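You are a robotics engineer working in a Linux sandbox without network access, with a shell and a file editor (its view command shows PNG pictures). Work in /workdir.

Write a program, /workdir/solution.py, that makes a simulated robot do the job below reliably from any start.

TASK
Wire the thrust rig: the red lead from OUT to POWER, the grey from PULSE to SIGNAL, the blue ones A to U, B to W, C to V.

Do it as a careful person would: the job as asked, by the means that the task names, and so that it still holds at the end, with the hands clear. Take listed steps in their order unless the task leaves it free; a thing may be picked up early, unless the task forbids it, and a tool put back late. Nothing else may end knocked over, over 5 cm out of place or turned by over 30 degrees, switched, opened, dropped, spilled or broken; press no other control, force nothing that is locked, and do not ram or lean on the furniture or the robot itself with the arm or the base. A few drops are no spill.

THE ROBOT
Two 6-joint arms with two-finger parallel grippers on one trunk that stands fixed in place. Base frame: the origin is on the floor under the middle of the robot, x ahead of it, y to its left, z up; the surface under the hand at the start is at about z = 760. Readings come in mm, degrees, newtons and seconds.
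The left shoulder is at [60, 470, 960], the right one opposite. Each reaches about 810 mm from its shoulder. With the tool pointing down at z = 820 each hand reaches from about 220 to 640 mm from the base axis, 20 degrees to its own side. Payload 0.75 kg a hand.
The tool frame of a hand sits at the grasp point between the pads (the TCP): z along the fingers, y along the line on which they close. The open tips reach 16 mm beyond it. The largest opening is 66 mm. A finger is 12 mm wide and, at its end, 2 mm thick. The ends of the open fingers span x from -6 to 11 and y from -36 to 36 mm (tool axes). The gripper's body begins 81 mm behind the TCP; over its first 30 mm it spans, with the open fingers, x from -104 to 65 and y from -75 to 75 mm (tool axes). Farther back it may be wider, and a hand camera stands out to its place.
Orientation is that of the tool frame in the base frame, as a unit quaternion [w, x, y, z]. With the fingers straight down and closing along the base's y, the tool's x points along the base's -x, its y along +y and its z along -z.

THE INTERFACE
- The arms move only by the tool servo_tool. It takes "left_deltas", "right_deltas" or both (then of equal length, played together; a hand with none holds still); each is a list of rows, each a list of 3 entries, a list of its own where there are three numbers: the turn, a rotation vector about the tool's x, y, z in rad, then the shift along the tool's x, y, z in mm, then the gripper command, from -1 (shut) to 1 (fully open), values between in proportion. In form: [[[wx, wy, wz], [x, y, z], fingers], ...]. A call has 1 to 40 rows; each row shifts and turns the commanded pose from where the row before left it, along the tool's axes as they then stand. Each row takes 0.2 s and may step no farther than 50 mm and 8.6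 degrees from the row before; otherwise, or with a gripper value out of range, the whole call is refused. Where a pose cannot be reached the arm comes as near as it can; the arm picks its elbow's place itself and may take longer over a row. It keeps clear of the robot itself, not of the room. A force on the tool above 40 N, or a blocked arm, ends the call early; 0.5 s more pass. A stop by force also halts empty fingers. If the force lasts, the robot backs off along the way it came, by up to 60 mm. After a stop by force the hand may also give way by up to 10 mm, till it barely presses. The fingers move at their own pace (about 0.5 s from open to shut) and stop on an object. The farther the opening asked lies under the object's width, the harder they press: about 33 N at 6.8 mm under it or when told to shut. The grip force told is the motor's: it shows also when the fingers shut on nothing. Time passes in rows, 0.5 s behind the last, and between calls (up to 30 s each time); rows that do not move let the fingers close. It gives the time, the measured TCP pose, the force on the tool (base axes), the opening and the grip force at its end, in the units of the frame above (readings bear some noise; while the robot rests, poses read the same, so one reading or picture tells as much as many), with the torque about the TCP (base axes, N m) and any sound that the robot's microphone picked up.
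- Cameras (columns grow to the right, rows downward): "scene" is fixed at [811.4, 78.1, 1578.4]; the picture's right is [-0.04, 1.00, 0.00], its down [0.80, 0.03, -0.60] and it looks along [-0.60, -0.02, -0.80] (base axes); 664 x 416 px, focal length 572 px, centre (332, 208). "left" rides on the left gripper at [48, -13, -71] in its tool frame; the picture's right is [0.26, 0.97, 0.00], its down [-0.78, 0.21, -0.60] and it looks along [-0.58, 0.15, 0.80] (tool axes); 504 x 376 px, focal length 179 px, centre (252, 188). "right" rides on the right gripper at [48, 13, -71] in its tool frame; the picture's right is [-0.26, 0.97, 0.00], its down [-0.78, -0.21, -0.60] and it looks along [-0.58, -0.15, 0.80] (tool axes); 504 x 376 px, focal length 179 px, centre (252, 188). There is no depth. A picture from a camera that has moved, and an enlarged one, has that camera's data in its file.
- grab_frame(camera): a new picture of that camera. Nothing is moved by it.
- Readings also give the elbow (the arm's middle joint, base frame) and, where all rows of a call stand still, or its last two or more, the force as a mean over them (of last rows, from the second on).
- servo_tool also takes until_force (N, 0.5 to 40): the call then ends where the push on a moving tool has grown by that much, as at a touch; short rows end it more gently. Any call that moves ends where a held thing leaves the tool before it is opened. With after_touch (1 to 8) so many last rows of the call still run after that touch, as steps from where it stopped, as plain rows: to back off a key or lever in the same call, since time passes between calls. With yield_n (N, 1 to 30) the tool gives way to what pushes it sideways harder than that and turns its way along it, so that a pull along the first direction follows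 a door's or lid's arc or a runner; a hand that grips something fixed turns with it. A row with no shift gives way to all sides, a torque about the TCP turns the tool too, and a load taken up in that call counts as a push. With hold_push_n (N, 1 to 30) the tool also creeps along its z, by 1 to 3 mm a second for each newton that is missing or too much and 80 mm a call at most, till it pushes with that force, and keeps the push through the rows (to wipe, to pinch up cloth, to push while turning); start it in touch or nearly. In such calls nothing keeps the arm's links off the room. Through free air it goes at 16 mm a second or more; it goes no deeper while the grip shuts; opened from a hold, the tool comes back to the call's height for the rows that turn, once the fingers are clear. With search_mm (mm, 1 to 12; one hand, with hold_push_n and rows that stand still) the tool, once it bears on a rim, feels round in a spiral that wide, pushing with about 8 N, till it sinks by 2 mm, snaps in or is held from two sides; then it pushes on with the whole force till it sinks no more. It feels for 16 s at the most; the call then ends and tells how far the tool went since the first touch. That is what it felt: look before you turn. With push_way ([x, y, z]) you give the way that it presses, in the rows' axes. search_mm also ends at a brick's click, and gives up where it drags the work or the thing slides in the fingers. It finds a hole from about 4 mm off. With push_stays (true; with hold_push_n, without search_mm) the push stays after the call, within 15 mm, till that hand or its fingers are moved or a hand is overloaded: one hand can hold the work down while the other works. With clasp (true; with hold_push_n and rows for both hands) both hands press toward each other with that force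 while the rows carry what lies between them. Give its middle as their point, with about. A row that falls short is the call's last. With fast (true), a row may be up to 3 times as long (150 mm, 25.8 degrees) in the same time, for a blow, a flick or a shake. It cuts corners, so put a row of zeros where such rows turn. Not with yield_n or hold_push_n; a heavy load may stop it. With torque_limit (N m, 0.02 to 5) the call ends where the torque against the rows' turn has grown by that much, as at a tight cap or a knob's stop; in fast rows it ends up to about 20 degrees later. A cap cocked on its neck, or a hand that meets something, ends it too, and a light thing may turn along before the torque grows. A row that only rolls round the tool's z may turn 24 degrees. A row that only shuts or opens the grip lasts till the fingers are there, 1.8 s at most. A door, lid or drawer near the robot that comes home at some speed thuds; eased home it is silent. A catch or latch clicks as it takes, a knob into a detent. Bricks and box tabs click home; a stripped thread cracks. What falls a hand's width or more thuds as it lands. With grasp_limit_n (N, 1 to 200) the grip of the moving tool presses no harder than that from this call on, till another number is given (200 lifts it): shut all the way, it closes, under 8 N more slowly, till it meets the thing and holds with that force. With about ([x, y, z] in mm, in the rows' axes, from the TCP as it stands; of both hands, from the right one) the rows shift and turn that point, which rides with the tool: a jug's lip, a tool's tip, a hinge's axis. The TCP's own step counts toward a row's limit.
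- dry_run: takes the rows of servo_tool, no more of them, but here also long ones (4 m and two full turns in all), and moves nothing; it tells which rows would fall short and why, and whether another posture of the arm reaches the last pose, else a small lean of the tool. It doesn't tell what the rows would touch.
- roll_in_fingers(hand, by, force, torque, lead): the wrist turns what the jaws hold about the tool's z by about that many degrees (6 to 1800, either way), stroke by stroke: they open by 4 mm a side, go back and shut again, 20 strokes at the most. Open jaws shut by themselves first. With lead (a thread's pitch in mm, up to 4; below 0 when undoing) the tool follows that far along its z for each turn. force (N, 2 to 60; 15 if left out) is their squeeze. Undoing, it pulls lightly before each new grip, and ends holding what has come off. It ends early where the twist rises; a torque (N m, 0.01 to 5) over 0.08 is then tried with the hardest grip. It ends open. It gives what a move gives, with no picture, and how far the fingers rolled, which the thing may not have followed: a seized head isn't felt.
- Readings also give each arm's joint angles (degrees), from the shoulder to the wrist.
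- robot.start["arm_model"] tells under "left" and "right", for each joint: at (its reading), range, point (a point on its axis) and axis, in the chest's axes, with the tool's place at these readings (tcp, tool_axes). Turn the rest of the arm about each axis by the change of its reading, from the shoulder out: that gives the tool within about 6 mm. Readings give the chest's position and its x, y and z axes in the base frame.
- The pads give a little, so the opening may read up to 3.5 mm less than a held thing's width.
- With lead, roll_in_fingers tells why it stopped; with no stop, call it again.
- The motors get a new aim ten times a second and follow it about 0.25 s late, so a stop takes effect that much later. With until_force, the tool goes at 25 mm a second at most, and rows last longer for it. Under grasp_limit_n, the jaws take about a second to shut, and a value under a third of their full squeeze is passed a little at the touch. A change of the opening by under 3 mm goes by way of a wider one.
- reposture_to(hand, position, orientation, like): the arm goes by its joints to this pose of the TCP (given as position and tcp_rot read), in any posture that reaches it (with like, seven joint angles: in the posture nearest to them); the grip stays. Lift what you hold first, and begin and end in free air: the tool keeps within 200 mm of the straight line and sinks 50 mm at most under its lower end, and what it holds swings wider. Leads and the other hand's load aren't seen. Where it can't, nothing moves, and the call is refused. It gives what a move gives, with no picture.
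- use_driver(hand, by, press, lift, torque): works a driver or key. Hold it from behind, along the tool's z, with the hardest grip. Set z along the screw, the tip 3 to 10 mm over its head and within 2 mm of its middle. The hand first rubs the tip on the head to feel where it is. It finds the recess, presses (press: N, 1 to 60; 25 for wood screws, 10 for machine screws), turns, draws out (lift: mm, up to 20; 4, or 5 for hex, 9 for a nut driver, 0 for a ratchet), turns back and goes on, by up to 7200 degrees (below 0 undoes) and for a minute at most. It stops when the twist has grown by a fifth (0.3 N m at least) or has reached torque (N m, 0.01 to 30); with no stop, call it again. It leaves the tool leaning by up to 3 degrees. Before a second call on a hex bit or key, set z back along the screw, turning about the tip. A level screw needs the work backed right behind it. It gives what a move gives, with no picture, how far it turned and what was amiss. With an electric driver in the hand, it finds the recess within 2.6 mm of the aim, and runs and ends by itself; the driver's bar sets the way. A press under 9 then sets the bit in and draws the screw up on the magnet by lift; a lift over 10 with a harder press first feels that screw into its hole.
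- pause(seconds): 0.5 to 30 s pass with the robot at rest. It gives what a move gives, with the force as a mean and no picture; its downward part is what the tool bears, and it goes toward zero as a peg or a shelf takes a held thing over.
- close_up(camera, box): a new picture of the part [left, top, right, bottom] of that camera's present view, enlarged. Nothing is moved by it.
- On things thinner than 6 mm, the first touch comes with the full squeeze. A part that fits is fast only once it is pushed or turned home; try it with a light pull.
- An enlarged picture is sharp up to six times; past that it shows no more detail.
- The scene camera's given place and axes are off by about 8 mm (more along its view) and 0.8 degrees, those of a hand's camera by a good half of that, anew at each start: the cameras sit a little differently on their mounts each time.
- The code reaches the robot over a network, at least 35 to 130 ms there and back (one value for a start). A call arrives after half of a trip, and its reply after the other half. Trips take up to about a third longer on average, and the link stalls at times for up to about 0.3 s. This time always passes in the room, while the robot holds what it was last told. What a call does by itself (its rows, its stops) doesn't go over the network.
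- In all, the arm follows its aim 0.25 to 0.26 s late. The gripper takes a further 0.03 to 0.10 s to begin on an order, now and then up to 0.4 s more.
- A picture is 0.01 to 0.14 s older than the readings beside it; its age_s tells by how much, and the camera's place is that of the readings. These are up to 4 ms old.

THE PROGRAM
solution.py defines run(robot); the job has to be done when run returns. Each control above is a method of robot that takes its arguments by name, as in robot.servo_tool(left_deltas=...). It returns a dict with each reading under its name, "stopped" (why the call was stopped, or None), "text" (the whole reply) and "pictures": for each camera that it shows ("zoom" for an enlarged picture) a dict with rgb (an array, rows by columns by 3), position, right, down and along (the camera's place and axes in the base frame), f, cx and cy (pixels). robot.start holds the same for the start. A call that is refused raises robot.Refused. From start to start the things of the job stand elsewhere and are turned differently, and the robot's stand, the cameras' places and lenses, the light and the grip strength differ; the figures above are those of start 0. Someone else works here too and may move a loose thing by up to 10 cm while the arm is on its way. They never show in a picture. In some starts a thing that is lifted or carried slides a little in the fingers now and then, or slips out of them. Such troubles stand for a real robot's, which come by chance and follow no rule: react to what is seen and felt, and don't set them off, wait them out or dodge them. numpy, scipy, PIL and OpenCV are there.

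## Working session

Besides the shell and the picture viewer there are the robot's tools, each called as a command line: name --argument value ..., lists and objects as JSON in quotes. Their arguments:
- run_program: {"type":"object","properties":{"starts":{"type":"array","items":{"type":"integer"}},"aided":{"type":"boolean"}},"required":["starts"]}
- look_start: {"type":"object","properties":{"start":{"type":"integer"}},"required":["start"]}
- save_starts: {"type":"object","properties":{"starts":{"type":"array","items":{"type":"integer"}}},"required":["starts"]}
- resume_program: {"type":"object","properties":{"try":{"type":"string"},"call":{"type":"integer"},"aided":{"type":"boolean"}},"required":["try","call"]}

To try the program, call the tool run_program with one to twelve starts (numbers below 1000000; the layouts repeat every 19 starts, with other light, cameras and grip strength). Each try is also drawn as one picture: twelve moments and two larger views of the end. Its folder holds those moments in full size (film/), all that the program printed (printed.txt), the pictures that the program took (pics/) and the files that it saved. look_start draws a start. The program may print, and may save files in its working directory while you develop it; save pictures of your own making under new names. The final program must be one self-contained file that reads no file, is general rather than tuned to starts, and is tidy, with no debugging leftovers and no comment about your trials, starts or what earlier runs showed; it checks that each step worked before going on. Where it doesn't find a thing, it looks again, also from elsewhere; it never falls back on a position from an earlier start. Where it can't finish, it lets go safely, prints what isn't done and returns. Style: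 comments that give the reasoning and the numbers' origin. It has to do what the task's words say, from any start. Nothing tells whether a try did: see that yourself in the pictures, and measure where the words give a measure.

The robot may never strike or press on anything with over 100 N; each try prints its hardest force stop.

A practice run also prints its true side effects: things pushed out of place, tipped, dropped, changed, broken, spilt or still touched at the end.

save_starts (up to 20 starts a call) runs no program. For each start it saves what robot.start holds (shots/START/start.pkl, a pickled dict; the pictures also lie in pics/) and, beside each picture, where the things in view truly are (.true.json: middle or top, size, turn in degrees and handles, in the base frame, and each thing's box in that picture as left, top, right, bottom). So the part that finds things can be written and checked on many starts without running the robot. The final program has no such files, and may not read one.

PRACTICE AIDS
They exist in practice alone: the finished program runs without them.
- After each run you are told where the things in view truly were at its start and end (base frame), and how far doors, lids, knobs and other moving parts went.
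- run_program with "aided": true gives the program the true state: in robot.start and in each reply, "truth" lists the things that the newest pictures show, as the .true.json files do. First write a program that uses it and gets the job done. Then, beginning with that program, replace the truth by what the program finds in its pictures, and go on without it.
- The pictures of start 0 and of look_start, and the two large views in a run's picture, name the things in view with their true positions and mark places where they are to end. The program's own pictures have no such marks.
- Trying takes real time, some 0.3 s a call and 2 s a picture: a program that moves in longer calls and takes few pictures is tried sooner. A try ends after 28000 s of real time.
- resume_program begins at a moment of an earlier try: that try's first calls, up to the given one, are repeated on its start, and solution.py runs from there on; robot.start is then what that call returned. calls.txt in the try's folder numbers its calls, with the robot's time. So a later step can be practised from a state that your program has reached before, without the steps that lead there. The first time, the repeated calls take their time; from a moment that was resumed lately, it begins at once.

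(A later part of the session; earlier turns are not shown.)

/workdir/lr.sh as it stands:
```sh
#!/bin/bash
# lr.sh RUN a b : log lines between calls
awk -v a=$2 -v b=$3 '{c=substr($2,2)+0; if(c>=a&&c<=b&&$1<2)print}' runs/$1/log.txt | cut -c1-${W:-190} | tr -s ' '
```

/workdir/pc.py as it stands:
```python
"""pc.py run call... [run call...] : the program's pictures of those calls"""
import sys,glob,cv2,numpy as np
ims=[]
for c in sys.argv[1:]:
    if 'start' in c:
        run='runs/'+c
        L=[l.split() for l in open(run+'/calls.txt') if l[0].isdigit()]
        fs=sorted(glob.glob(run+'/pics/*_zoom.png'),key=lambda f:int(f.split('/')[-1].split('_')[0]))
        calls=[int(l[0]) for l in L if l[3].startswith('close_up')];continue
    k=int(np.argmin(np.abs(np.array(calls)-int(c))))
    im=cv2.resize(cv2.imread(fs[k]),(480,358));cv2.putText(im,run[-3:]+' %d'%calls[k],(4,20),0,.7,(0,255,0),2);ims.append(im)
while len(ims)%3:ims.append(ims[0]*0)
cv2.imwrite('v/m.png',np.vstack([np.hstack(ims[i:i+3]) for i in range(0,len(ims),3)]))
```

```bash
cd /workdir && python3 pc.py 031_start192 417 424 428 453 456 460 693 700 704; W=150 ./lr.sh 031_start211 468 530 | grep -v moved | cut -c1-120 | grep -vE "advance \[-(8.5|3\.) "
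```

```text
0 [468 624s] SURVEY m70 rss368 rOUT(-13,245,36.0|0 s0.60 L309/49) rPOWER(-13,83,35.4|0 s0.67 L309/49) gPULSE(-13,155,35.
1 [468 624s] first end 0.98
0 [468 624s] PLUG A [-140.17 -59.81] cost 0.00 right pitch 20 open 26 pad [-13. -2.] lean 0 roll 21
1 [470 639s] hover [ 0.89 -0.28 -0.8 ] 5.70 [ 2.98 -1.69] 0.97
1 [472 641s] hover [ 1.13 0.55 -1.75] 4.75 [ 3.55 -4.98] 0.92
1 [473 643s] down [ 4.16 -1.86 1.89]
0 [475 646s] width 11.90
1 [479 654s] held [-2.08 0.3 3.92] [ -0.09 -12.12 0.19] 0.95 11.90
1 [482 659s] advance [-5 0 0] 0 -> [-3.07 -1.04 -0.01] [-0.99 -2.15 0.36] [-11.8 -11. -2.4] 
1 [483 659s] pin [-0.07 -0.9 1.59] [np.float64(16.93126549868706), np.float64(0.0)]
1 [485 662s] advance [-1.2 0. 0. ] 0 -> [-1.51 -0.76 -0.59] [-1.05 -2.32 -0.17] [-9.6 -8.7 -2.2] 
1 [486 664s] advance [4. 0. 0.] 0 -> [-1.02 0.95 -0.54] [-1.2 -2.07 -0.66] [-12.9 -9.4 4.4] 
1 [488 674s] advance [6. 0. 1.] 0 -> [-1.55 2.34 -2.89] [-1.33 -1.58 -1.05] [-22.9 -21. 1.7] wiggle
1 [490 676s] advance [-8. 2.34 -2.89] 0 -> [-6.78 0.28 -6.51] [-2.06 -1.03 -0.93] [17.5 19.5 -6.1] 
1 [492 677s] held [-0.51 0.47 -0.96] [-0.04 0.08 -0.05] 1.00 11.90
1 [495 682s] advance [-5 0 0] 0 -> [-4.73 -1.06 -0.2 ] [-1.19 1.61 0.37] [-14.6 -14.4 4.1] 
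1 [496 682s] pin [ 0.05 -0.97 1.35] [np.float64(8.971020834148302), np.float64(0.6824294024312874)]
1 [498 685s] advance [-1.2 0. 0.4] 0 -> [-1.9 0.08 0.1 ] [-1.02 1.38 0.18] [-17.7 -16.1 2.2] 
1 [499 686s] advance [4. 0. 0.4] 0 -> [-1.97 2.73 -0.56] [-1.06 1.59 0.12] [-24.1 -19.5 3.4] 
1 [501 698s] advance [6. 0. 1.4] 0 -> [-1.7 3.27 0.38] [-1.01 1.91 -0.29] [-15.6 -13.8 3.8] wiggle
1 [503 699s] advance [-8. 3.27 0.38] 0 -> [-7.44 4.12 -0.9 ] [-1.41 2.35 -0.19] [18.1 19.1 -5.3] 
1 [505 700s] held [-0.4 0.53 -0.95] [-0.03 0.12 -0.11] 1.00 11.90
1 [508 705s] advance [-5 0 0] 0 -> [-4.03 -0.48 1.05] [-0.75 0.61 0.7 ] [-5.6 -5.6 3.5] 
1 [509 705s] pin [ 0.02 -1.04 1.53] [np.float64(15.908969107482342), np.float64(0.0625)]
1 [511 708s] advance [-1.2 -0.2 0.6] 0 -> [-2.32 0.62 -1.2 ] [-0.89 0.74 0.82] [-20.3 -19.6 2.2] 
1 [512 710s] advance [ 4. -0.2 0.6] 0 -> [-2.14 1.82 -2.1 ] [-1.1 1.09 0.92] [-23.9 -19.5 2.5] 
1 [514 722s] advance [ 6. -0.2 1.6] 0 -> [-2.26 3.52 -2. ] [-1. 1.23 0.78] [-24. -21.5 1.4] wiggle
1 [516 723s] advance [-8. 3.52 -2. ] 0 -> [-8.51 1.88 -2.86] [-1.48 1.63 1.09] [19.4 18.8 -5.6] 
1 [518 725s] held [-0.45 0.54 -1.26] [-0.02 0.7 -0.14] 0.98 11.90
1 [521 729s] advance [-5 0 0] 0 -> [-3.82 -0.52 -0.38] [-1.02 1.19 0.87] [-15.6 -15.6 2. ] 
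1 [522 729s] pin [ 0.05 -1.18 1.49] [np.float64(14.099846720259453), np.float64(0.25003544653073617)]
1 [524 732s] advance [-1.2 -0.2 0.6] 0 -> [-2.75 0.42 0.59] [-1.06 1.34 1.27] [-18.7 -17.4 3.3] 
1 [525 734s] advance [ 4. -0.2 0.6] 0 -> [-2.57 1.77 -1.33] [-1.07 1.51 1.35] [-23.3 -18.8 3.9] 
1 [527 746s] advance [ 6. -0.2 1.6] 0 -> [-2.9 2.96 -2.08] [-1.02 1.66 1.08] [-21.9 -21.9 3.1] wiggle
1 [529 748s] advance [-8. 2.96 -2.08] 0 -> [-7.7 2.24 -1.53] [-1.28 1.96 1.52] [15.2 15.4 -7.2] 
```

View /workdir/v/m.png

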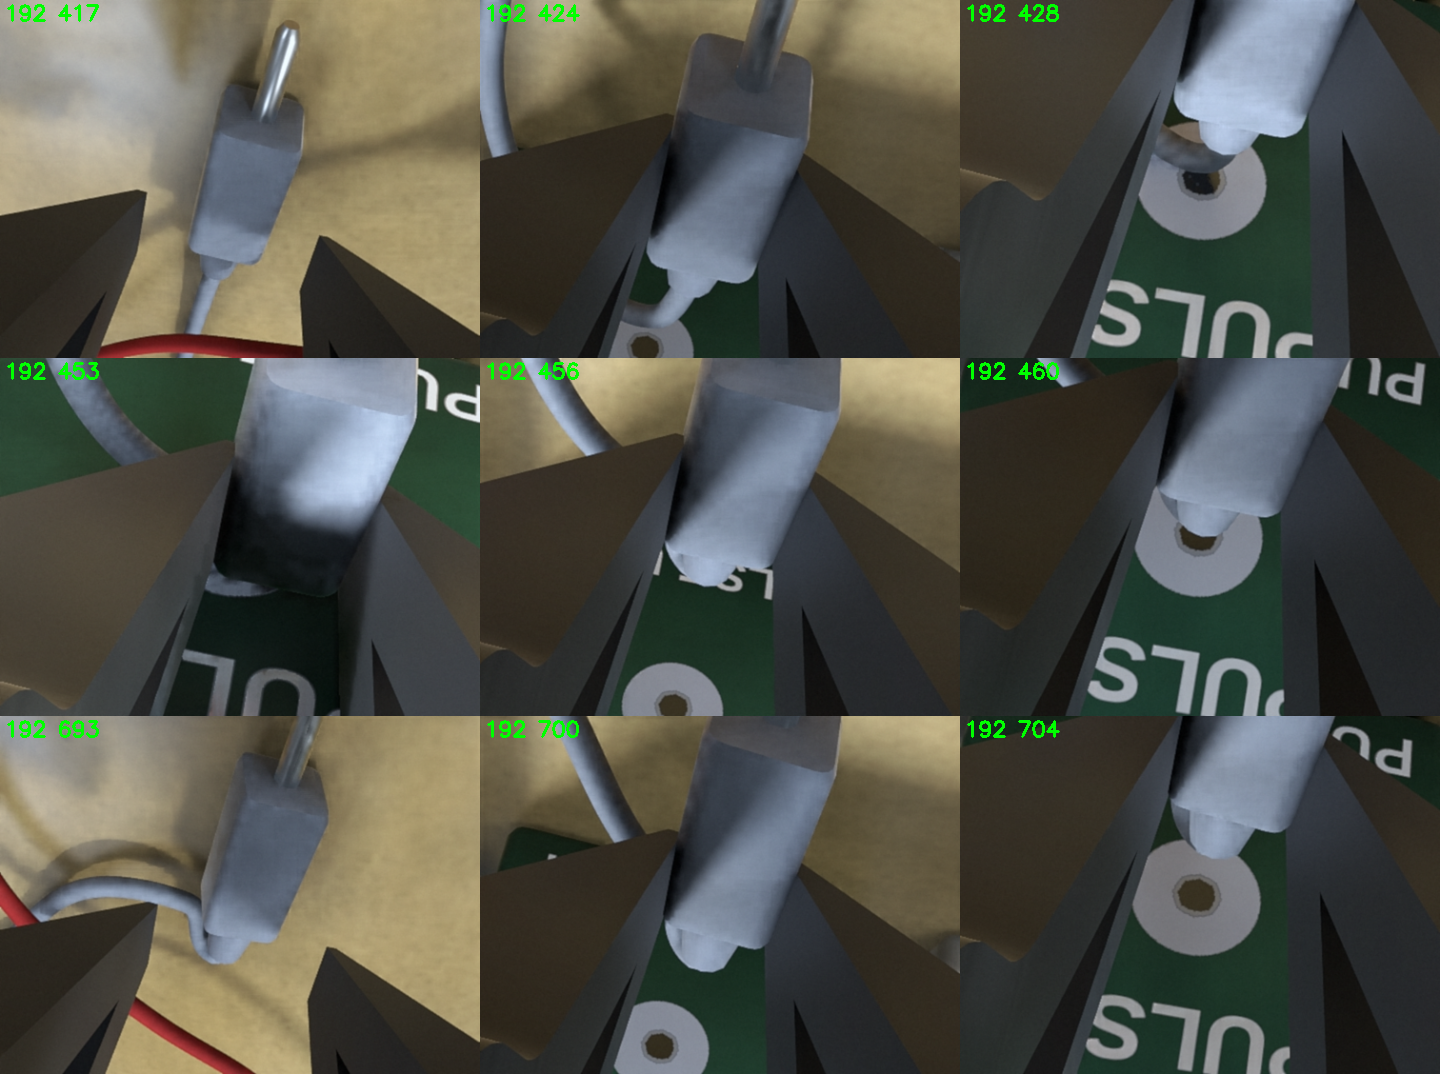

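```bash
cd /workdir && cat src/40_plug.py; cat nv.py
```

```text
# ---------------------------------------------------------------------------------------------------
# Plugs in pictures
# ---------------------------------------------------------------------------------------------------

# A plug, measured in enlarged pictures. Its frame sits in the middle of the shoulder that comes to lie
# against the box, x along the pin. Behind the square body a round boot leads into the cable.
BODY_LENGTH = 25.0
BODY_HALF = 6.5
BOOT_LENGTH = 9.0
PIN_LENGTH = {"red": 10.5, "grey": 14.5, "blue": 12.5}
PIN_RADIUS = {"red": 3.0, "grey": 1.8, "blue": 2.0}


def plug_solids(length=BODY_LENGTH, half=BODY_HALF, rounding=1.3, boot=BOOT_LENGTH, thick=4.5, thin=2.9):
    """Corner points of the plug's two convex parts, the body and the boot."""
    signs = np.array(list(itertools.product((-1, 1), repeat=3)))
    body = [signs * (np.array([length / 2, half, half]) - rounding * (1 - way)) for way in unit(signs[1:] + 1)]
    around = np.arange(12) * 30 * DEG
    rims = [np.column_stack([np.full(12, x), radius * np.cos(around), radius * np.sin(around)])
            for x, radius in ((-length, thick), (-length - boot, thin))]
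    return np.vstack(body) - [length / 2, 0, 0], np.vstack(rims)


SOLIDS = plug_solids()


def ramp(value, zero, one):
    return np.clip((value - zero) / (one - zero), 0, 1)


def likeness(rgb, colour):
    """From 0 to 1, how much each pixel looks like a lead of this colour. Ratios of the channels are used
    since exposure varies: blue to red is about 0.55 on the wood, 1.05 on grey and over 2 on blue."""
    r, g, b = np.moveaxis(np.log(np.asarray(rgb, np.float32) + 8), -1, 0)
    if colour == "red":
        return ramp(r - g, 0.45, 0.7) * ramp(g - b, 0.55, 0.35)
    if colour == "blue":
        return ramp(b - r, 0.3, 0.55) * ramp(b - g, 0.1, 0.25)
    return (ramp(b - r, -0.33, -0.17) * ramp(b - r, 0.42, 0.28) * ramp(np.abs(g - (r + b) / 2), 0.2, 0.1)
            * ramp(g, np.log(55), np.log(85)))


class Plug:
    """A plug's pose. support is the share of its outline that the pictures bore out."""

    def __init__(self, colour, place, axes, support=0.0):
        self.colour, self.place, self.axes, self.support = colour, np.array(place, float), np.array(axes), support
        self.socket = self.mate = self.cable = None
        self.traced = False

    def at(self, along):
        return self.place + np.multiply.outer(along, self.axes[:, 0])

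    @property
    def middle(self):
        return self.at(-BODY_LENGTH / 2)

    @property
    def tip(self):
        return self.at(PIN_LENGTH[self.colour])

    @property
    def tail(self):
        return self.at(-BODY_LENGTH - BOOT_LENGTH)

    @property
    def heading(self):
        return np.arctan2(self.axes[1, 0], self.axes[0, 0])

    def carried(self, shift, spin):
        return Plug(self.colour, shift + spin @ self.place, spin @ self.axes, self.support)

    def distance(self, points):
        """Roughly how far points are from the plug. Height counts little, as the views leave it unsure."""
        beyond = np.abs((points - self.place) @ self.axes + [16, 0, 0]) - [16, BODY_HALF, BODY_HALF]
        return np.linalg.norm(np.maximum(beyond, 0) * [1, 1, 0.3], axis=-1)

    def outline(self, view):
        """Points every millimetre along the silhouette in a view, and its outward normals in the picture."""
        solids = [solid @ self.axes.T + self.place for solid in SOLIDS]
        hulls = []
        for solid in solids:
            corners = solid[cv2.convexHull(view.project(solid).astype(np.float32), returnPoints=False).ravel()]
            pixels = view.project(corners)
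            sides = np.roll(pixels, -1, 0) - pixels
            hulls.append((corners, pixels, np.linalg.norm(sides, axis=1), unit(sides[:, ::-1] * [1, -1])))
        scale = view.f / max((self.middle - view.place) @ view.axes[:, 2], 10.0)
        points, normals = [], []
        for (corners, _, lengths, outwards), (_, other, _, other_outwards) in zip(hulls, hulls[::-1]):
            ends = np.cumsum(lengths)
            marks = np.arange(scale / 2, min(ends[-1], 200 * scale), scale)
            side = np.searchsorted(ends, marks)
            back = ((ends[side] - marks) / lengths[side])[:, None]
            along = back * corners[side] + (1 - back) * np.roll(corners, -1, 0)[side]
            free = ((view.project(along)[:, None] - other) * other_outwards).sum(2).max(1) > 0.7 * scale
            points.append(along[free])
            normals.append(outwards[side][free])
        return np.vstack(points), np.vstack(normals), scale


def find_edges(view, colour, points, normals, scale, reach):
    """For each outline point, how many mm outwards the plug's colour ends, and how clearly (0 to 1)."""
    steps = np.arange(-reach - 1.2, reach + 1.21, 0.15)
    pixels = view.project(points)[:, None] + normals[:, None] * (steps * scale)[:, None]
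    along = normals[:, None, ::-1] * [1, -1] * 0.35 * scale
    seen = np.mean([cv2.remap(view.rgb, (pixels + k * along).astype(np.float32), None, cv2.INTER_LINEAR,
                              borderMode=cv2.BORDER_REPLICATE) for k in (-1, 0, 1)], 0)
    seen = ndimage.gaussian_filter1d(seen, 1.5, axis=1)
    like = likeness(seen, colour)
    change = np.linalg.norm(np.sqrt(seen[:, 10:-6]) - np.sqrt(seen[:, 6:-10]), axis=2)
    inner, outer = np.maximum(like[:, :-16], like[:, 3:-13]), like[:, 16:]
    strength = change * inner * (1 - (0.6 if colour == "grey" else 0.9) * outer)
    steps = steps[8:-8]
    best = (strength * np.exp(-0.5 * (steps / reach) ** 2)).argmax(1)
    rows = np.arange(len(best))
    near = np.clip(best[:, None] + np.arange(-3, 4), 0, len(steps) - 1)
    weights = strength[rows[:, None], near] ** 2 + 1e-9
    clear = ramp(strength[rows, best], 0.15, 0.6) * view.inside(pixels[:, len(steps) // 2], 3)
    return (steps[near] * weights).sum(1) / weights.sum(1), clear


def fit_plug(guess, views, spread, reaches=(4, 3, 2, 1.5, 1, 1), hidden=None):
    """Pull a plug's outline onto the edges in the views. spread tells how far the guess may be off: along
    the plug's axes at its middle (mm), then about them (degrees). hidden(view, points) marks covered points."""
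    plug = Plug(guess.colour, guess.place, guess.axes)
    stiffness = 1 / (np.array(spread) * ([1] * 3 + [DEG] * 3)) ** 2
    for reach in reaches:
        moved = np.r_[guess.axes.T @ (plug.middle - guess.middle), turn_vector(guess.axes.T @ plug.axes)]
        normal, pull, borne = np.diag(stiffness), -stiffness * moved, []
        for view in views:
            points, normals, scale = plug.outline(view)
            shown = view.inside(view.project(points), 3)
            if hidden:
                shown &= ~hidden(view, points)
            if shown.sum() < 8:
                continue
            points, normals = points[shown], normals[shown]
            offsets, clear = find_edges(view, plug.colour, points, normals, scale, reach)
            slopes = np.column_stack([((view.project(points + 0.1 * axis) - view.project(points)) * normals).sum(1)
                                      for axis in guess.axes.T]) / (0.1 * scale)
            jac = np.hstack([slopes, cross((points - plug.middle) @ guess.axes, slopes)])
            weights = clear / (1 + (offsets / (0.35 * reach)) ** 2) / 0.5 ** 2
            normal += (jac.T * weights) @ jac
            pull = pull + (jac.T * weights) @ offsets
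            borne.extend(clear * (np.abs(offsets) < 0.6))
        step = np.linalg.solve(normal, pull)
        middle = plug.middle + guess.axes @ step[:3]
        plug.axes = turn(guess.axes @ step[3:]) @ plug.axes
        plug.place = middle + plug.axes[:, 0] * BODY_LENGTH / 2
        plug.support = float(np.sum(borne) / max(len(borne), 30))
    return plug


def lying_plug(colour, middle, heading):
    axes = turn(UP * heading)
    return Plug(colour, middle + axes[:, 0] * BODY_LENGTH / 2, axes)


def outside_gap(view, points):
    """Which points near a held plug a finger may hide. The camera sits to one side and looks through the
    gap, which widens from the pads to about 21 mm at 35 mm behind the TCP."""
    eye, local = (view.place - view.tcp) @ view.tool, (points - view.tcp) @ view.tool
    passing = eye[1] + (local[:, 1] - eye[1]) * (-35 - eye[2]) / (local[:, 2] - eye[2])
    return (np.sign(eye[1]) * passing > 10.5) | (np.sign(eye[1]) * local[:, 1] > 5)


def fit_held(view, guess):
    """Where a plug now sits in the fingers. It can only tip or slide between the pads, and a fit that allows
    much of that has to be borne out clearly better than one that allows little."""
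    fits = [fit_plug(guess, [view], spread, reaches, outside_gap) for spread, reaches in (
        ([0.5, 0.7, 0.5, 0.5, 4, 0.5], (2.5, 2, 1.5, 1, 1)), ([3, 0.7, 1.5, 0.5, 12, 0.7], (6, 5, 4, 3, 2, 1.5, 1, 1)))]
    plug = fits[fits[1].support > fits[0].support + 0.08]
    # Seen from one side only, the outline comes out 0.3 mm too near and 0.4 mm too high (against a plug in its socket).
    return plug.carried(plug.axes @ [0, 0.3 * view.arm.sign, -0.4], np.eye(3))


def pin_offset(view, plug, hole, face):
    """How far a held plug's pin is from where it is thought to be, from its silhouette on the socket's ring;
    None where too little of it shows. face: the two directions in the box's front."""
    steps = np.arange(-7.5, 7.6, 0.25)
    flat = np.stack(np.meshgrid(steps, steps), -1).reshape(-1, 2)
    radii = np.linalg.norm(flat, axis=1)
    points = hole + flat[(radii > PIN_RADIUS[plug.colour] + 1.5) & (radii < RING_RADIUS - 0.7)] @ face
    seen = view.sample(points[None])[0]
    eye = (view.place - plug.tip) @ plug.axes
    rays = unit(points - view.place) @ plug.axes
    between_fingers = (np.abs((points - plug.tip) @ plug.axes[:, 1]) < 5.5) & ~outside_gap(view, points)
    over_body = eye[2] - rays[:, 2] / rays[:, 0] * (eye[0] + PIN_LENGTH[plug.colour]) > BODY_HALF
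    shown = between_fingers & over_body
    above = shown & ((points - hole) @ plug.axes[:, 2] > 0)
    if above.sum() < 50:
        return None
    ring = np.median(seen[above], 0)
    # Shade only dims the ring a little; the metal has another hue, or mirrors the dark box.
    other = np.maximum(ramp(np.linalg.norm(unit(seen) - unit(ring), axis=1), 0.1, 0.25),
                       ramp(seen.sum(1) / ring.sum(), 0.65, 0.45))[shown]
    rays, radius = rays[shown], PIN_RADIUS[plug.colour]
    shifts = np.array(list(itertools.product([0], np.arange(-3, 3.1, 0.15), np.arange(-3, 3.1, 0.2))))
    ends = shifts - [radius + 0.3, 0, 0] - eye  # the middle of the pin's rounded end
    along_ray = ends @ rays.T
    back = np.minimum((along_ray * rays[:, 0] - ends[:, :1]) / (1 - rays[:, 0] ** 2), 0)
    gaps = (ends ** 2).sum(1)[:, None] + 2 * back * ends[:, :1] + back ** 2 - (along_ray + back * rays[:, 0]) ** 2
    outside = np.sqrt(np.maximum(gaps, 0)) - radius
    area = ramp(outside, 0.15, -0.15) @ (2 * other - 1) * 0.25 ** 2
    spill = (np.abs(outside - 0.9) < 0.5) @ other * 0.25 ** 2
    best = np.argmax(area - spill - 0.1 * (shifts ** 2).sum(1))
    PIN_STATS[:] = area[best], spill[best]  # DBG
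    likely = np.all(np.abs(shifts[best]) < [1, 1.7, 2.7])  # the pads centre a plug; what is farther off is a finger
    return plug.axes @ shifts[best] if likely and area[best] > 3 + 2 * spill[best] else None
"""nv.py tag[,tag] run from to [run from to ...]: kept close views"""
import sys
from viz import *
A=sys.argv[2:];ims=[]
for run,a,b in zip(A[::3],A[1::3],A[2::3]):
    K,arms,rig=scene('runs/'+run)
    for h in sorted([h for t in sys.argv[1].split(',') for h in K.get(t,[]) if int(a)<=h['call']<=int(b)],key=lambda h:h['call']):
        v=h['v'];im=draw(v,h.get('g'),h.get('f'),h.get('s'))
        for u in v.project(h['pts']) if 'pts' in h else ():cv2.circle(im,tuple(u.round().astype(int)),2,(0,255,0),-1)
        if 'name' in h:cv2.drawMarker(im,tuple(v.project(rig.socket(h['name'].split()[0])).round().astype(int)),(0,0,255),0,9)
        im=np.ascontiguousarray(im[::-1,::-1]);cv2.putText(im,'%s %d %s'%(run[9:],h['call'],h.get('name','')),(4,24),0,.8,(0,255,0),2);ims.append(im)
mont(ims[:12],'v/m.png',min(len(ims),4 if len(ims)>6 else 3),.7 if len(ims)>6 else .85)
```

```bash
cd /workdir && ls && wc -l src/*.py && ls bak
```

```text
bak
build.py
ca.py
cache
chk.py
cl.py
ed.py
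en.py
ev.py
exp
fm.py
gp.py
hf.py
hk.py
hk2.py
ins.py
ist.py
jam.py
lg.py
lg.sh
lib.py
lr.sh
mkres.py
mont.py
nf.py
nm.py
nv.py
old
pc.py
pics
pl.py
raw.py
rp.py
runs
sc.py
seatcmp.py
shots
sn.py
solution.py
src
st.py
start0
sv.py
tl.py
v
viz.py
vv.py
wo.py
zo.py
    36 src/05_dbg.py
    72 src/10_head.py
   325 src/20_arm.py
   203 src/30_rig.py
   209 src/40_plug.py
    78 src/50_room.py
   295 src/60_survey.py
   253 src/70_plan.py
   245 src/75_order.py
   151 src/78_insert.py
   432 src/80_job.py
  2299 total
solution_028.py
src_017
src_018
src_020
src_022
src_024
src_025
src_028
src_030
src_031
```

```bash
cd /workdir && cat src/80_job.py
```

```text
# ---------------------------------------------------------------------------------------------------
# The job
# ---------------------------------------------------------------------------------------------------

CABLE_WIDTH = (0.5, 4.5)  # a cable reads 1.1 to 2.7


class Job:
    def __init__(self, robot):
        self.body = Body(robot)
        self.arms = self.body.arms
        self.rig = Rig(self.arms)
        self.room = Room(self.rig)
        self.tried = []  # where the fingers have been since the last success
        self.laid = collections.Counter()  # how often a lead has been brought to each lane
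        self.pushed = collections.Counter()  # how often each socket's plug has been pressed in again
        self.unheard = set()  # sockets in which a plug may have stuck without a snap
        self.proud = []  # plugs that are in, but not home
        self.last_trouble = None

    # ----- getting about

    def travel(self, goals, rest=2):
        """Empty hands to their goals, raising the shoulder on the way by as much as the room needs."""
        paths, share = {}, np.linspace(0, 1, 9)[:, None]
        for arm, goal in goals.items():
            for raised in (0, 3, 6, 10, 15, 22):
                path = arm.q + share * (goal - arm.q) - np.sqrt(4 * share * (1 - share)) * np.eye(6)[1] * raised * DEG
                poses = [arm.pose(q) for q in path]
                gaps = np.array([self.room.clearance(*pose, max(arm.width, arm.opening)) for pose in poses])
                heights = np.array([pose[0][2] for pose in poses]) - self.rig.table
                if (gaps[1:-1].min() >= min(25, gaps[0], gaps[-1])
                        and heights[1:-1].min() >= min(heights[0] + 15, heights[-1] + 15, 100)):
                    break
            paths[arm] = path[1:] if raised else goal
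        self.body.move(paths, 45.0, rest)

    def go_alone(self, arm, goal):
        """One hand to its goal, the other out of the way beside its own shoulder."""
        other = self.body.other(arm)
        self.travel({arm: goal, other: self.parked(other)})

    def parked(self, arm):
        return arm.solve([270, arm.sign * 420, 980], hand_axes(0, 10 * DEG))

    # ----- calibration

    def gaze(self, arm, target, azimuth, elevation, distance, roll):
        """Angles at which the camera sees the target just clear of the fingertips (degrees given)."""
        direction = turn(UP * azimuth * DEG) @ [np.cos(elevation * DEG), 0, -np.sin(elevation * DEG)]
        tool = turn(direction * roll * DEG) @ hand_axes(azimuth * DEG, (73 - elevation) * DEG)
        return arm.solve(target - direction * distance - tool @ arm.eye()[0], tool)

    def find_rig(self):
        blind = list(self.arms)
        for x, y, z, yaw, pitch in ((300, 170, 930, 10, 45), (270, 130, 950, 0, 55), (340, 210, 940, 25, 42),
                                    (250, 220, 920, 20, 55), (330, 130, 960, 0, 38)):
            self.body.move({arm: arm.reach([x, arm.sign * y, z], hand_axes(-arm.sign * yaw * DEG, pitch * DEG))
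                            for arm in blind}, rest=2)
            for arm in list(blind):
                view = self.body.look(arm)
                pixels = spot_rings(view)
                log(0, "first", arm.side, len(pixels))  # DBG
                if pixels:
                    self.rig.sightings.append((view, pixels, 1.0))
                    blind.remove(arm)
            if not blind:
                return self.rig.fit(8)
        raise Trouble("the row of sockets is not to be seen")

    def calibrate(self, arm):
        """The readings are degrees off, so each arm is calibrated on the rings: from far and from many
        sides, then in the postures of plugging in. Last the camera finds its own fingertips."""
        rig, body = self.rig, self.body
        for k, (along, azimuth, elevation, distance, roll) in enumerate((
                (130, 0, 38, 240, 0), (190, 35, 38, 220, 0), (200, -5, 38, 180, 25), (150, -50, 40, 200, -10),
                (0, -40, 35, 230, 10), (20, -15, 50, 190, -20))):
            target = rig.world([0, arm.sign * along, 0])
            q = self.gaze(arm, target, arm.sign * azimuth, elevation, distance, arm.sign * roll)
            if q is not None:
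                self.go_alone(arm, q)
                tcp, tool = arm.pose()
                rings = np.array([rig.socket(name) for name in SOCKETS])
                rays = unit(np.vstack([rings, target]) - tcp - tool @ arm.eye()[0])
                facing = (rays[:-1] @ rig.axes[:, 0] > 0.4) & (rays[:-1] @ rays[-1] > 0.8)
                rig.sight(body.look(arm, np.vstack([rings[facing], target]), 16), 16 if k < 4 else 8)
        for name in ("A", "POWER", "PULSE", "OUT") if arm.sign > 0 else ("B", "C", "U", "W"):
            tools = [hand_axes(0, 25 * DEG, -arm.sign * roll * DEG) for roll in (0, 10, 20, 30)]
            postures = [arm.solve(rig.socket(name) + rig.axes @ [-40, 0, 25] - tool @ PAD, tool) for tool in tools]
            for q in sorted((q for q in postures if q is not None), key=lambda q: -min(q[2], 72 * DEG))[:1]:
                self.go_alone(arm, q)
                rig.sight(body.look(arm, rig.socket(name), 25), 6, [name])
        self.go_alone(arm, arm.reach(rig.world([-130, arm.sign * 350, 90]), hand_axes(-arm.sign * 20 * DEG, 0)))
        for opening in (66, 40):
            body.grip(arm, opening)
            tcp, tool = arm.pose()
            view = body.look(arm, [tcp + tool @ [6, side * opening / 2, 14] for side in (-1, 1)], 10)
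            corners = finger_corners(view)
            if corners:
                rig.sightings.append((view, corners, 0.7))
                rig.fit()
        log(0, "calibrated", rig.state, arm.errors[18:21], np.array(rig.misses) * 200)  # DBG

    # ----- looking over the table

    def vantage(self, arm, ahead, aside, slant):
        """Angles that put the camera high over the table, its picture's long side along the row. The fingers
        mostly hide 11 degrees of the half that is used; where they hide more, it looks that much farther out."""
        _, below, ahead_of_lens = (FINGER_CORNER - arm.eye()[0]) @ arm.eye()[1]
        slant += 1.5 * max(0, np.arctan2(-below, ahead_of_lens) - 11 * DEG)
        down = np.array([np.cos(slant), 0, np.sin(slant)])
        along = np.array([np.sin(slant), 0, -np.cos(slant)])
        tool = np.column_stack([[0, 1, 0], down, along]) @ arm.eye()[1].T
        wanted = self.rig.world([ahead, arm.sign * aside, 285 - SOCKET_HEIGHT])
        easy = np.array([330, arm.sign * 350, wanted[2]])
        for place in np.linspace(wanted, easy, 15):
            q = arm.solve(place - tool @ arm.eye()[0], tool)
            if q is not None:
                return q
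        raise Trouble("the %s camera cannot be put over the table" % arm.side)

    def survey(self, offset=0.0):
        """Both hands look down from several places. Most cables run along the row, so their heights come from
        views at different distances from it; the last is for what hangs over the table's edge. offset moves
        all of them, for a second opinion."""
        views = []
        for arm in self.arms:
            arm.opening = 6.0  # nearly shut, the fingers hide least
        places = (-50, 200, 21), (-120, 380, 40), (-230, 310, 38), (-265, 135, 58), (-110, 150, 18)
        for ahead, aside, slant in places:
            self.travel({arm: self.vantage(arm, ahead - offset / 2 - 12 * arm.sign, aside + offset,
                                           (slant + 2 * arm.sign) * DEG) for arm in self.arms})
            views += [self.body.look_ahead(arm) for arm in self.arms]
        keep("survey", views=views, filled=sorted(self.room.filled))  # DBG
        keep("end", rig=self.rig.state, errors={a.side: a.errors for a in self.arms})  # DBG
        survey = Survey(self.rig, views, self.room.filled | self.unheard)
        log(0, "SURVEY m%.0f rss%d" % (survey.margin, __import__("resource").getrusage(0).ru_maxrss / 1e3), " ".join("%s%s(%d,%d,%.1f|%d s%.2f L%d/%d)" % (p.colour[0], p.socket or "", *(self.rig.local(p.middle) + [0, 0, 35]), p.heading / DEG, p.support, path_lengths(p.cable)[-1], p.bends) for p in survey.plugs))  # DBG
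        return survey

    # ----- taking and laying down

    def hover(self, arm, grasp):
        self.tried.append(grasp.pad)
        arm.opening = grasp.opening
        self.go_alone(arm, arm.reach(*grasp.pose(HOVER)))

    def descend(self, arm, grasp, plug):
        """Open fingers round a plug. It is looked at twice on the way, which shows whether it is still there
        and, from the two heights, exactly where."""
        self.hover(arm, grasp)
        views, seen = [], plug
        for above in (16.0, 0.0):
            views.append(self.body.look(arm, seen.at(-15), 28))
            masks = {view: behind_fingers(view, 1.5) for view in views}
            seen = fit_plug(plug, views, [3, 3, 1, 3, 3, 8], (4, 3, 2, 1.5, 1, 1),
                            lambda view, points: pixel_values(masks[view], view.project(points)) > 0)
            keep("hover", v=views[-1], g=plug, f=seen)  # DBG
            log(1, "hover", seen.middle - plug.middle, seen.middle[2] - self.rig.table, seen.axes[2, :2] / DEG, seen.support)  # DBG
            if seen.support < 0.35:  # gone, or in shade too deep for an outline
                if likeness(views[-1].sample([plug.at(np.arange(-30.0, -2))]), plug.colour).mean() < 0.4:
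                    raise Trouble("the %s plug is not where it was" % plug.colour)
                seen = plug
            there = grasp.moved(plug.middle, np.r_[seen.middle[:2], plug.middle[2]], wrap(seen.heading - plug.heading))
            self.body.slide(arm, [there.pose(above)], 12 if above else 5, free=bool(above))
        log(1, "down", (arm.pose()[0] - there.pose()[0]) @ there.frame)  # DBG
        return there, seen

    def take_cable(self, arm, grasp, plug):
        """Pinch a plug's cable, if a look from above shows that it is still there."""
        self.hover(arm, grasp)
        view = self.body.look(arm, grasp.pad, 35)
        cable = np.vstack([end.cable for end in ends(plug)])
        piece = cable[np.linalg.norm(cable - grasp.pad, axis=1) < 30]
        shifts = np.array(list(itertools.product(np.arange(-4, 4.1), np.arange(-4, 4.1), [0])))
        shares = likeness(view.sample(piece + shifts[:, None]), plug.colour).mean(1)
        keep("hover", v=view, pts=piece)  # DBG
        log(1, "cable seen", shares.max(), shares ** 4 @ shifts / (shares ** 4).sum())  # DBG
        if shares.max() < 0.5:
            raise Trouble("the %s cable is not where it was" % plug.colour)
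        grasp = grasp.moved(np.zeros(3), np.average(shifts, 0, shares ** 4), 0.0)
        self.body.slide(arm, [grasp.pose(12)], 14)
        self.body.slide(arm, [grasp.pose(-2)], 5, free=False)  # so that the fingertips rest on the table
        log(1, "down", (arm.pose()[0] - grasp.pose()[0]) @ grasp.frame)  # DBG
        self.body.grip(arm, 0)
        log(0, "cable width", arm.width)  # DBG
        if not CABLE_WIDTH[0] < arm.width < CABLE_WIDTH[1]:
            width = arm.width
            self.let_go(arm, max(grasp.opening, width + 6), grasp.frame[:, 2])
            raise Trouble("the fingers closed to %.1f mm, which is not one cable" % width)

    def let_go(self, arm, opening, up):
        """Open just enough, and leave the way the fingers came."""
        self.body.grip(arm, opening)
        tcp, tool = arm.pose()
        self.body.slide(arm, [(tcp + up * height, tool) for height in (20, 45)], 12)

    def take(self, arm, grasp, plug):
        """Grasp a plug; returns its pose in the tool frame."""
        grasp, seen = self.descend(arm, grasp, plug)
        self.body.grip(arm, 0)
        log(0, "width", arm.width)  # DBG
        if not HELD_WIDTH[0] < arm.width < HELD_WIDTH[1]:
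            width = arm.width
            keep("held", v=self.body.look(arm, seen.middle, 30), g=seen, f=None)  # DBG
            self.let_go(arm, max(grasp.opening, width + 6), grasp.frame[:, 2])
            raise Trouble("the fingers closed to %.1f mm, which is not a plug held squarely" % width)
        # Closing centres the plug between the pads and squares it to them; its other three freedoms stay.
        tcp, tool = arm.pose()
        pin = unit(tool.T @ seen.axes[:, 0] * [1, 0, 1])
        middle = tool.T @ (seen.middle - tcp) * [1, 0, 1]
        axes = np.column_stack([pin, [0, 1, 0], np.cross(pin, [0, 1, 0])])
        held = Plug(plug.colour, middle + pin * BODY_LENGTH / 2, axes)
        if not plug.socket and box_distance(self.rig.local(seen.tip), BOXES) < -1:  # left half in one
            self.body.slide(arm, [(tcp - 16 * self.rig.axes[:, 0], tool)], 4)
        return held

    def carry(self, arm, up, tcp, tool):
        """Lift a plug, bring it well away from the boxes, and over to a pose at the same height. A cable that
        is pushed curls up, so a plug that has to go backwards is mostly turned before it travels."""
        start, axes = arm.pose()
        high = start + up * max(10, self.rig.table + 60 - (start + axes @ PAD)[2])
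        here, there = self.rig.local([high + axes @ PAD, tcp + tool @ PAD])
        away = high - self.rig.axes[:, 0] * max(0, 55 + here[0])
        forwards = ramp(unit(there - here) @ -axes[:, 0], -0.3, 0.6)
        turned = arm.pose(arm.q + (0.7 - 0.45 * forwards) * (arm.reach(tcp, tool) - arm.q))[1]
        midway = here + (0.2 + 0.45 * forwards) * (there - here)
        midway[0] = min(midway[0], 0.85 * here[0], there[0])
        poses, last = [(start + up * 10, axes), (high, axes)], arm.q
        for pose in (away, axes), (self.rig.world(midway) - turned @ PAD, turned):
            q = arm.solve(*pose)
            if q is not None and abs(q[5] - last[5]) < np.pi:  # else it lies past the end of the wrist's range
                poses, last = poses + [pose], q
        self.body.slide(arm, poses + [(tcp, tool)], 18)

    def shift(self, plug, arm, grasp, there):
        self.take(arm, grasp, plug)
        self.carry(arm, grasp.frame[:, 2], *there.pose(HOVER))
        self.body.slide(arm, [there.pose(14)], 14)
        self.body.slide(arm, [there.pose()], 6, free=False)
        self.let_go(arm, 22, UP)

    def drag(self, plug, arm, grasp, there):
        self.take_cable(arm, grasp, plug)
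        self.body.slide(arm, [(tcp, grasp.pose()[1]) for tcp in np.linspace(grasp.pose(8)[0], there.pose(4)[0], 5)], 12)
        self.let_go(arm, 14, grasp.frame[:, 2])

    def move_lead(self, plug, arm, grasp, path):
        self.take_cable(arm, grasp, plug)
        self.body.move({arm: path[:-1]}, 16.0)
        self.body.move({arm: path[-1]}, 10.0, free=False)
        self.let_go(arm, 16, UP)

    # ----- plugging in

    def plug_in(self, plug, name, arm, grasp, roll):
        log(0, "PLUG", name, self.rig.local(plug.middle)[:2], "cost", grasp.cost, arm.side, "pitch", round(grasp.pitch / DEG), "open", grasp.opening, "pad", ((grasp.pad - plug.place) @ grasp.frame)[::2], "lean", round(grasp.frame[2, 1] / DEG), "roll", round(roll / DEG))  # DBG
        insertion = Insertion(self.body, self.rig, arm, self.take(arm, grasp, plug), name, roll)
        # No farther from the boxes than the plug lay, or its cable would sweep over what lies in front.
        before = np.clip(self.rig.local(plug.middle)[0] + 10, -70, -40)
        self.carry(arm, grasp.frame[:, 2], *insertion.lined_up([before, 0, 25]))
        self.body.slide(arm, [insertion.lined_up([-32, 0, 18])], 14)
        self.unheard.add(name)
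        insertion.run()
        self.unheard.remove(name)
        self.room.filled.add(name)
        self.tried.clear()
        self.let_go(arm, 21, insertion.axes[:, 2])

    def push_home(self, planner, plug):
        """Press in again a plug that stands out of its socket. It snaps only if it was far out."""
        name = plug.socket
        self.pushed[name] += 1
        self.room.filled.remove(name)  # it is no obstacle to its own grasp
        lies = roll_about(plug, self.rig.axes[:, 0])  # fingers that are not square to it would close on its edges
        ways = [(cost + 25 * (wrap(4 * (roll - lies)) / 4) ** 2, roll, arm)
                for arm in self.arms for cost, roll, _ in planner.seats(arm, name, 20 * DEG)]
        self.room.filled.add(name)
        if not ways:
            raise Trouble("the plug in %s cannot be got at" % name)
        _, roll, arm = min(ways, key=lambda way: way[0])
        log(0, "PUSH", name, self.rig.local(plug.place)[0], arm.side, round(roll / DEG))  # DBG
        frame, self.body.heard = along_frame(self.rig.axes[:, 0], roll), ""
        held = self.take(arm, Grasp(plug.middle - 2 * frame[:, 2], frame, 20 * DEG, 24, 0), plug)
        insertion = Insertion(self.body, self.rig, arm, held, name, roll)
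        try:
            insertion.push(insertion.tip()[1:], PRESS_FORCES[:self.pushed[name]])
            if insertion.snapped():
                self.unheard.discard(name)
        finally:
            self.let_go(arm, 21, frame[:, 2])

    # ----- deciding

    def begin_lead(self, planner, lead, patient):
        """Bring one of the loose leads to its lane, or, once they all lie well, put this one's first end in."""
        dispatcher = Dispatcher(planner, LEADS[LEADS.index(lead):], self.laid)
        move = dispatcher.next_to_move()
        if move is not None:
            log(0, "TOW" if len(move[3]) == 6 else "LAY", move[0][0], self.rig.local(move[2].pad)[:2], "cost", move[2].cost, move[1].side, "pitch", round(move[2].pitch / DEG))  # DBG
            self.move_lead(dispatcher.roles[move[0]], *move[1:])
            self.laid[dispatcher.lanes[move[0]]] += 1
            return self.tried.clear()
        if lead not in dispatcher.roles:
            raise Trouble("no loose lead for %s and %s is to be seen" % lead)
        _, plug, name = dispatcher.first_end(dispatcher.roles[lead], lead)
        log(1, "first end", _)  # DBG
        self.work_on(planner, plug, name, patient)

    def work_on(self, planner, plug, name, patient):
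        """Put a plug in, or first bring it to where it can be grasped well."""
        cost, *way = planner.direct(plug, name)
        if cost > 4:
            shift, drag = (plan(plug, self.room.filled, name) for plan in (planner.shift, planner.drag))
            log(0, "HARD", name, self.rig.local(plug.middle), cost, shift[0], drag[0], *[self.rig.local(g.pad) for w in (shift, drag) for g in w[2:] if g])  # DBG
            if min(shift[0], drag[0]) + (2 if patient else 6) < cost:
                return self.shift(plug, *shift[1:]) if shift[0] < drag[0] else self.drag(plug, *drag[1:])
        if cost == np.inf:
            raise Trouble("the plug for %s cannot be got at" % name)
        self.plug_in(plug, name, *way)

    def fetch_end(self, planner, first, name):
        """A lead's second plug is out of sight, so pull at its cable from where that was last seen."""
        cable = first.cable[::-1]
        way = unit(cable[0] - resample(cable, 12.0))
        plug = lying_plug(first.colour, cable[0] + 20 * way, np.arctan2(way[1], way[0]))
        plug.cable, plug.mate, plug.traced = cable, first, True
        cost, *way = planner.drag(plug, self.room.filled, name)
        log(0, "FETCH", name, self.rig.local(plug.middle), cost)  # DBG
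        if cost > 12:
            raise Trouble("the plug for %s is not to be seen" % name)
        self.drag(plug, *way)

    def step(self, planner, lead, patient, troubles):
        """One thing towards this lead, after so many troubles in a row. A survey that leaves something open
        is first repeated."""
        colour = SOCKETS[lead[0]][0]
        plugs = [plug for plug in planner.survey.plugs if plug.colour == colour]
        if not troubles and len(plugs) < PLUG_COUNT[colour]:
            raise Trouble("a %s plug is not to be seen" % colour)
        if not self.room.filled & set(lead):
            return self.begin_lead(planner, lead, patient)
        name = lead[lead[0] in self.room.filled]
        first = next((plug for plug in plugs if plug.socket in lead), None)
        # The other end is the one that the cable leads to, or else the loose plug that has no loose mate.
        loose = [plug for plug in plugs if not plug.socket]
        single = [plug for plug in loose if not (plug.traced and plug.mate in loose)]
        if first is not None and len(plugs) < PLUG_COUNT[colour]:  # a single one may belong to the hidden plug
            left_over = CABLE_LENGTH - path_lengths(first.cable)[-1]
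            single = [plug for plug in single if plug.traced or path_lengths(plug.cable)[-1] < left_over + 60]
        if len(single) != 1 and first is not None and first.mate in loose and (first.traced or troubles):
            single = [first.mate]
        if not single and first is not None and troubles > 1:
            return self.fetch_end(planner, first, name)
        if len(single) != 1:
            raise Trouble("it is not clear which plug is meant for %s" % name)
        self.work_on(planner, single[0], name, patient)

    def recount(self, survey):
        """Strike off a socket whose plug is gone, and note the plugs that are not home."""
        seated = {plug.socket: plug for plug in survey.plugs if plug.socket}
        for name in self.room.filled - set(seated):
            if any(self.rig.measure_ring(view, name, 3) is not None for view in survey.views):
                log(0, "LOST", name)  # DBG
                self.room.filled.remove(name)
        self.room.filled |= set(seated)
        self.unheard &= set(seated)
        self.proud = [plug for name, plug in seated.items() if name in self.unheard or self.stands_out(plug)]

    def stands_out(self, plug):
        """A gap is seen to 1 mm, seldom 3, and a skew, which lifts one edge, to 1 degree, seldom 3. So more is
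        allowed of a plug that has been pressed in again."""
        gap, skew = -self.rig.local(plug.place)[0], np.linalg.norm(cross(plug.axes[:, 0], self.rig.axes[:, 0]))
        return gap > 3.8 if self.pushed[plug.socket] else gap > 2.6 or skew > 3.2 * DEG

    def unwired(self):
        return [lead for lead in LEADS if not self.room.filled >= set(lead)]

    def free_hands(self):
        """After trouble: lay down what is still held, in the middle of the free strip, and lift the hand."""
        for arm in (arm for arm in self.arms if arm.opening == 0):
            tcp, tool = arm.pose()
            x, _, z = self.rig.local(tcp + tool @ PAD)
            with contextlib.suppress(Trouble):
                if arm.width > CABLE_WIDTH[0] and z > 16 - SOCKET_HEIGHT:
                    back = tcp - self.rig.axes[:, 0] * (x + 90)
                    self.body.slide(arm, [(back, tool), (back - UP * (z + SOCKET_HEIGHT - 16), tool)], 10, free=False)
            with contextlib.suppress(Trouble):
                self.let_go(arm, 22, UP)

    def wire(self):
        self.find_rig()
        for arm in self.arms:
            self.calibrate(arm)
        troubles, steps, given_up = 0, collections.Counter(), []
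        while len(given_up) < 2:
            steps[len(self.room.filled)] += 1
            if troubles > 5 or steps[len(self.room.filled)] > (9 if self.room.filled else 18):
                given_up += [lead for lead in self.unwired() if lead not in given_up][:1] or [None]
                troubles = steps[len(self.room.filled)] = 0
                log(0, "GIVEN UP", given_up)  # DBG
            try:
                planner = Planner(self.room, self.survey(25 * (troubles % 3)), self.tried)
                self.recount(planner.survey)
                proud = [plug for plug in self.proud if self.pushed[plug.socket] < 3]
                leads = [lead for lead in self.unwired() if lead not in given_up]
                if proud:
                    self.push_home(planner, proud[0])
                elif leads:
                    self.step(planner, leads[0], not self.room.filled or steps[len(self.room.filled)] < 5, troubles)
                else:
                    break
                troubles = 0
            except (Trouble, ValueError, IndexError) as trouble:  # the latter two: a fit that found no data
                log(0, "TROUBLE", trouble if isinstance(trouble, Trouble) else "EXC " + __import__("traceback").format_exc())  # DBG
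                troubles, self.last_trouble = troubles + 1, trouble
                self.free_hands()


def run(robot):
    job = Job(robot)
    try:
        job.wire()
    except Trouble as trouble:
        job.last_trouble = trouble
    with contextlib.suppress(Trouble):
        job.travel({arm: job.parked(arm) for arm in job.arms})
    if job.unwired():
        print("Not wired: %s. Last trouble: %s." % (", ".join(map(" to ".join, job.unwired())), job.last_trouble))
    for plug in job.proud:
        print("The plug in %s is not fully home." % plug.socket)
    if not job.unwired() and not job.proud:
        print("All five leads are wired.")
```

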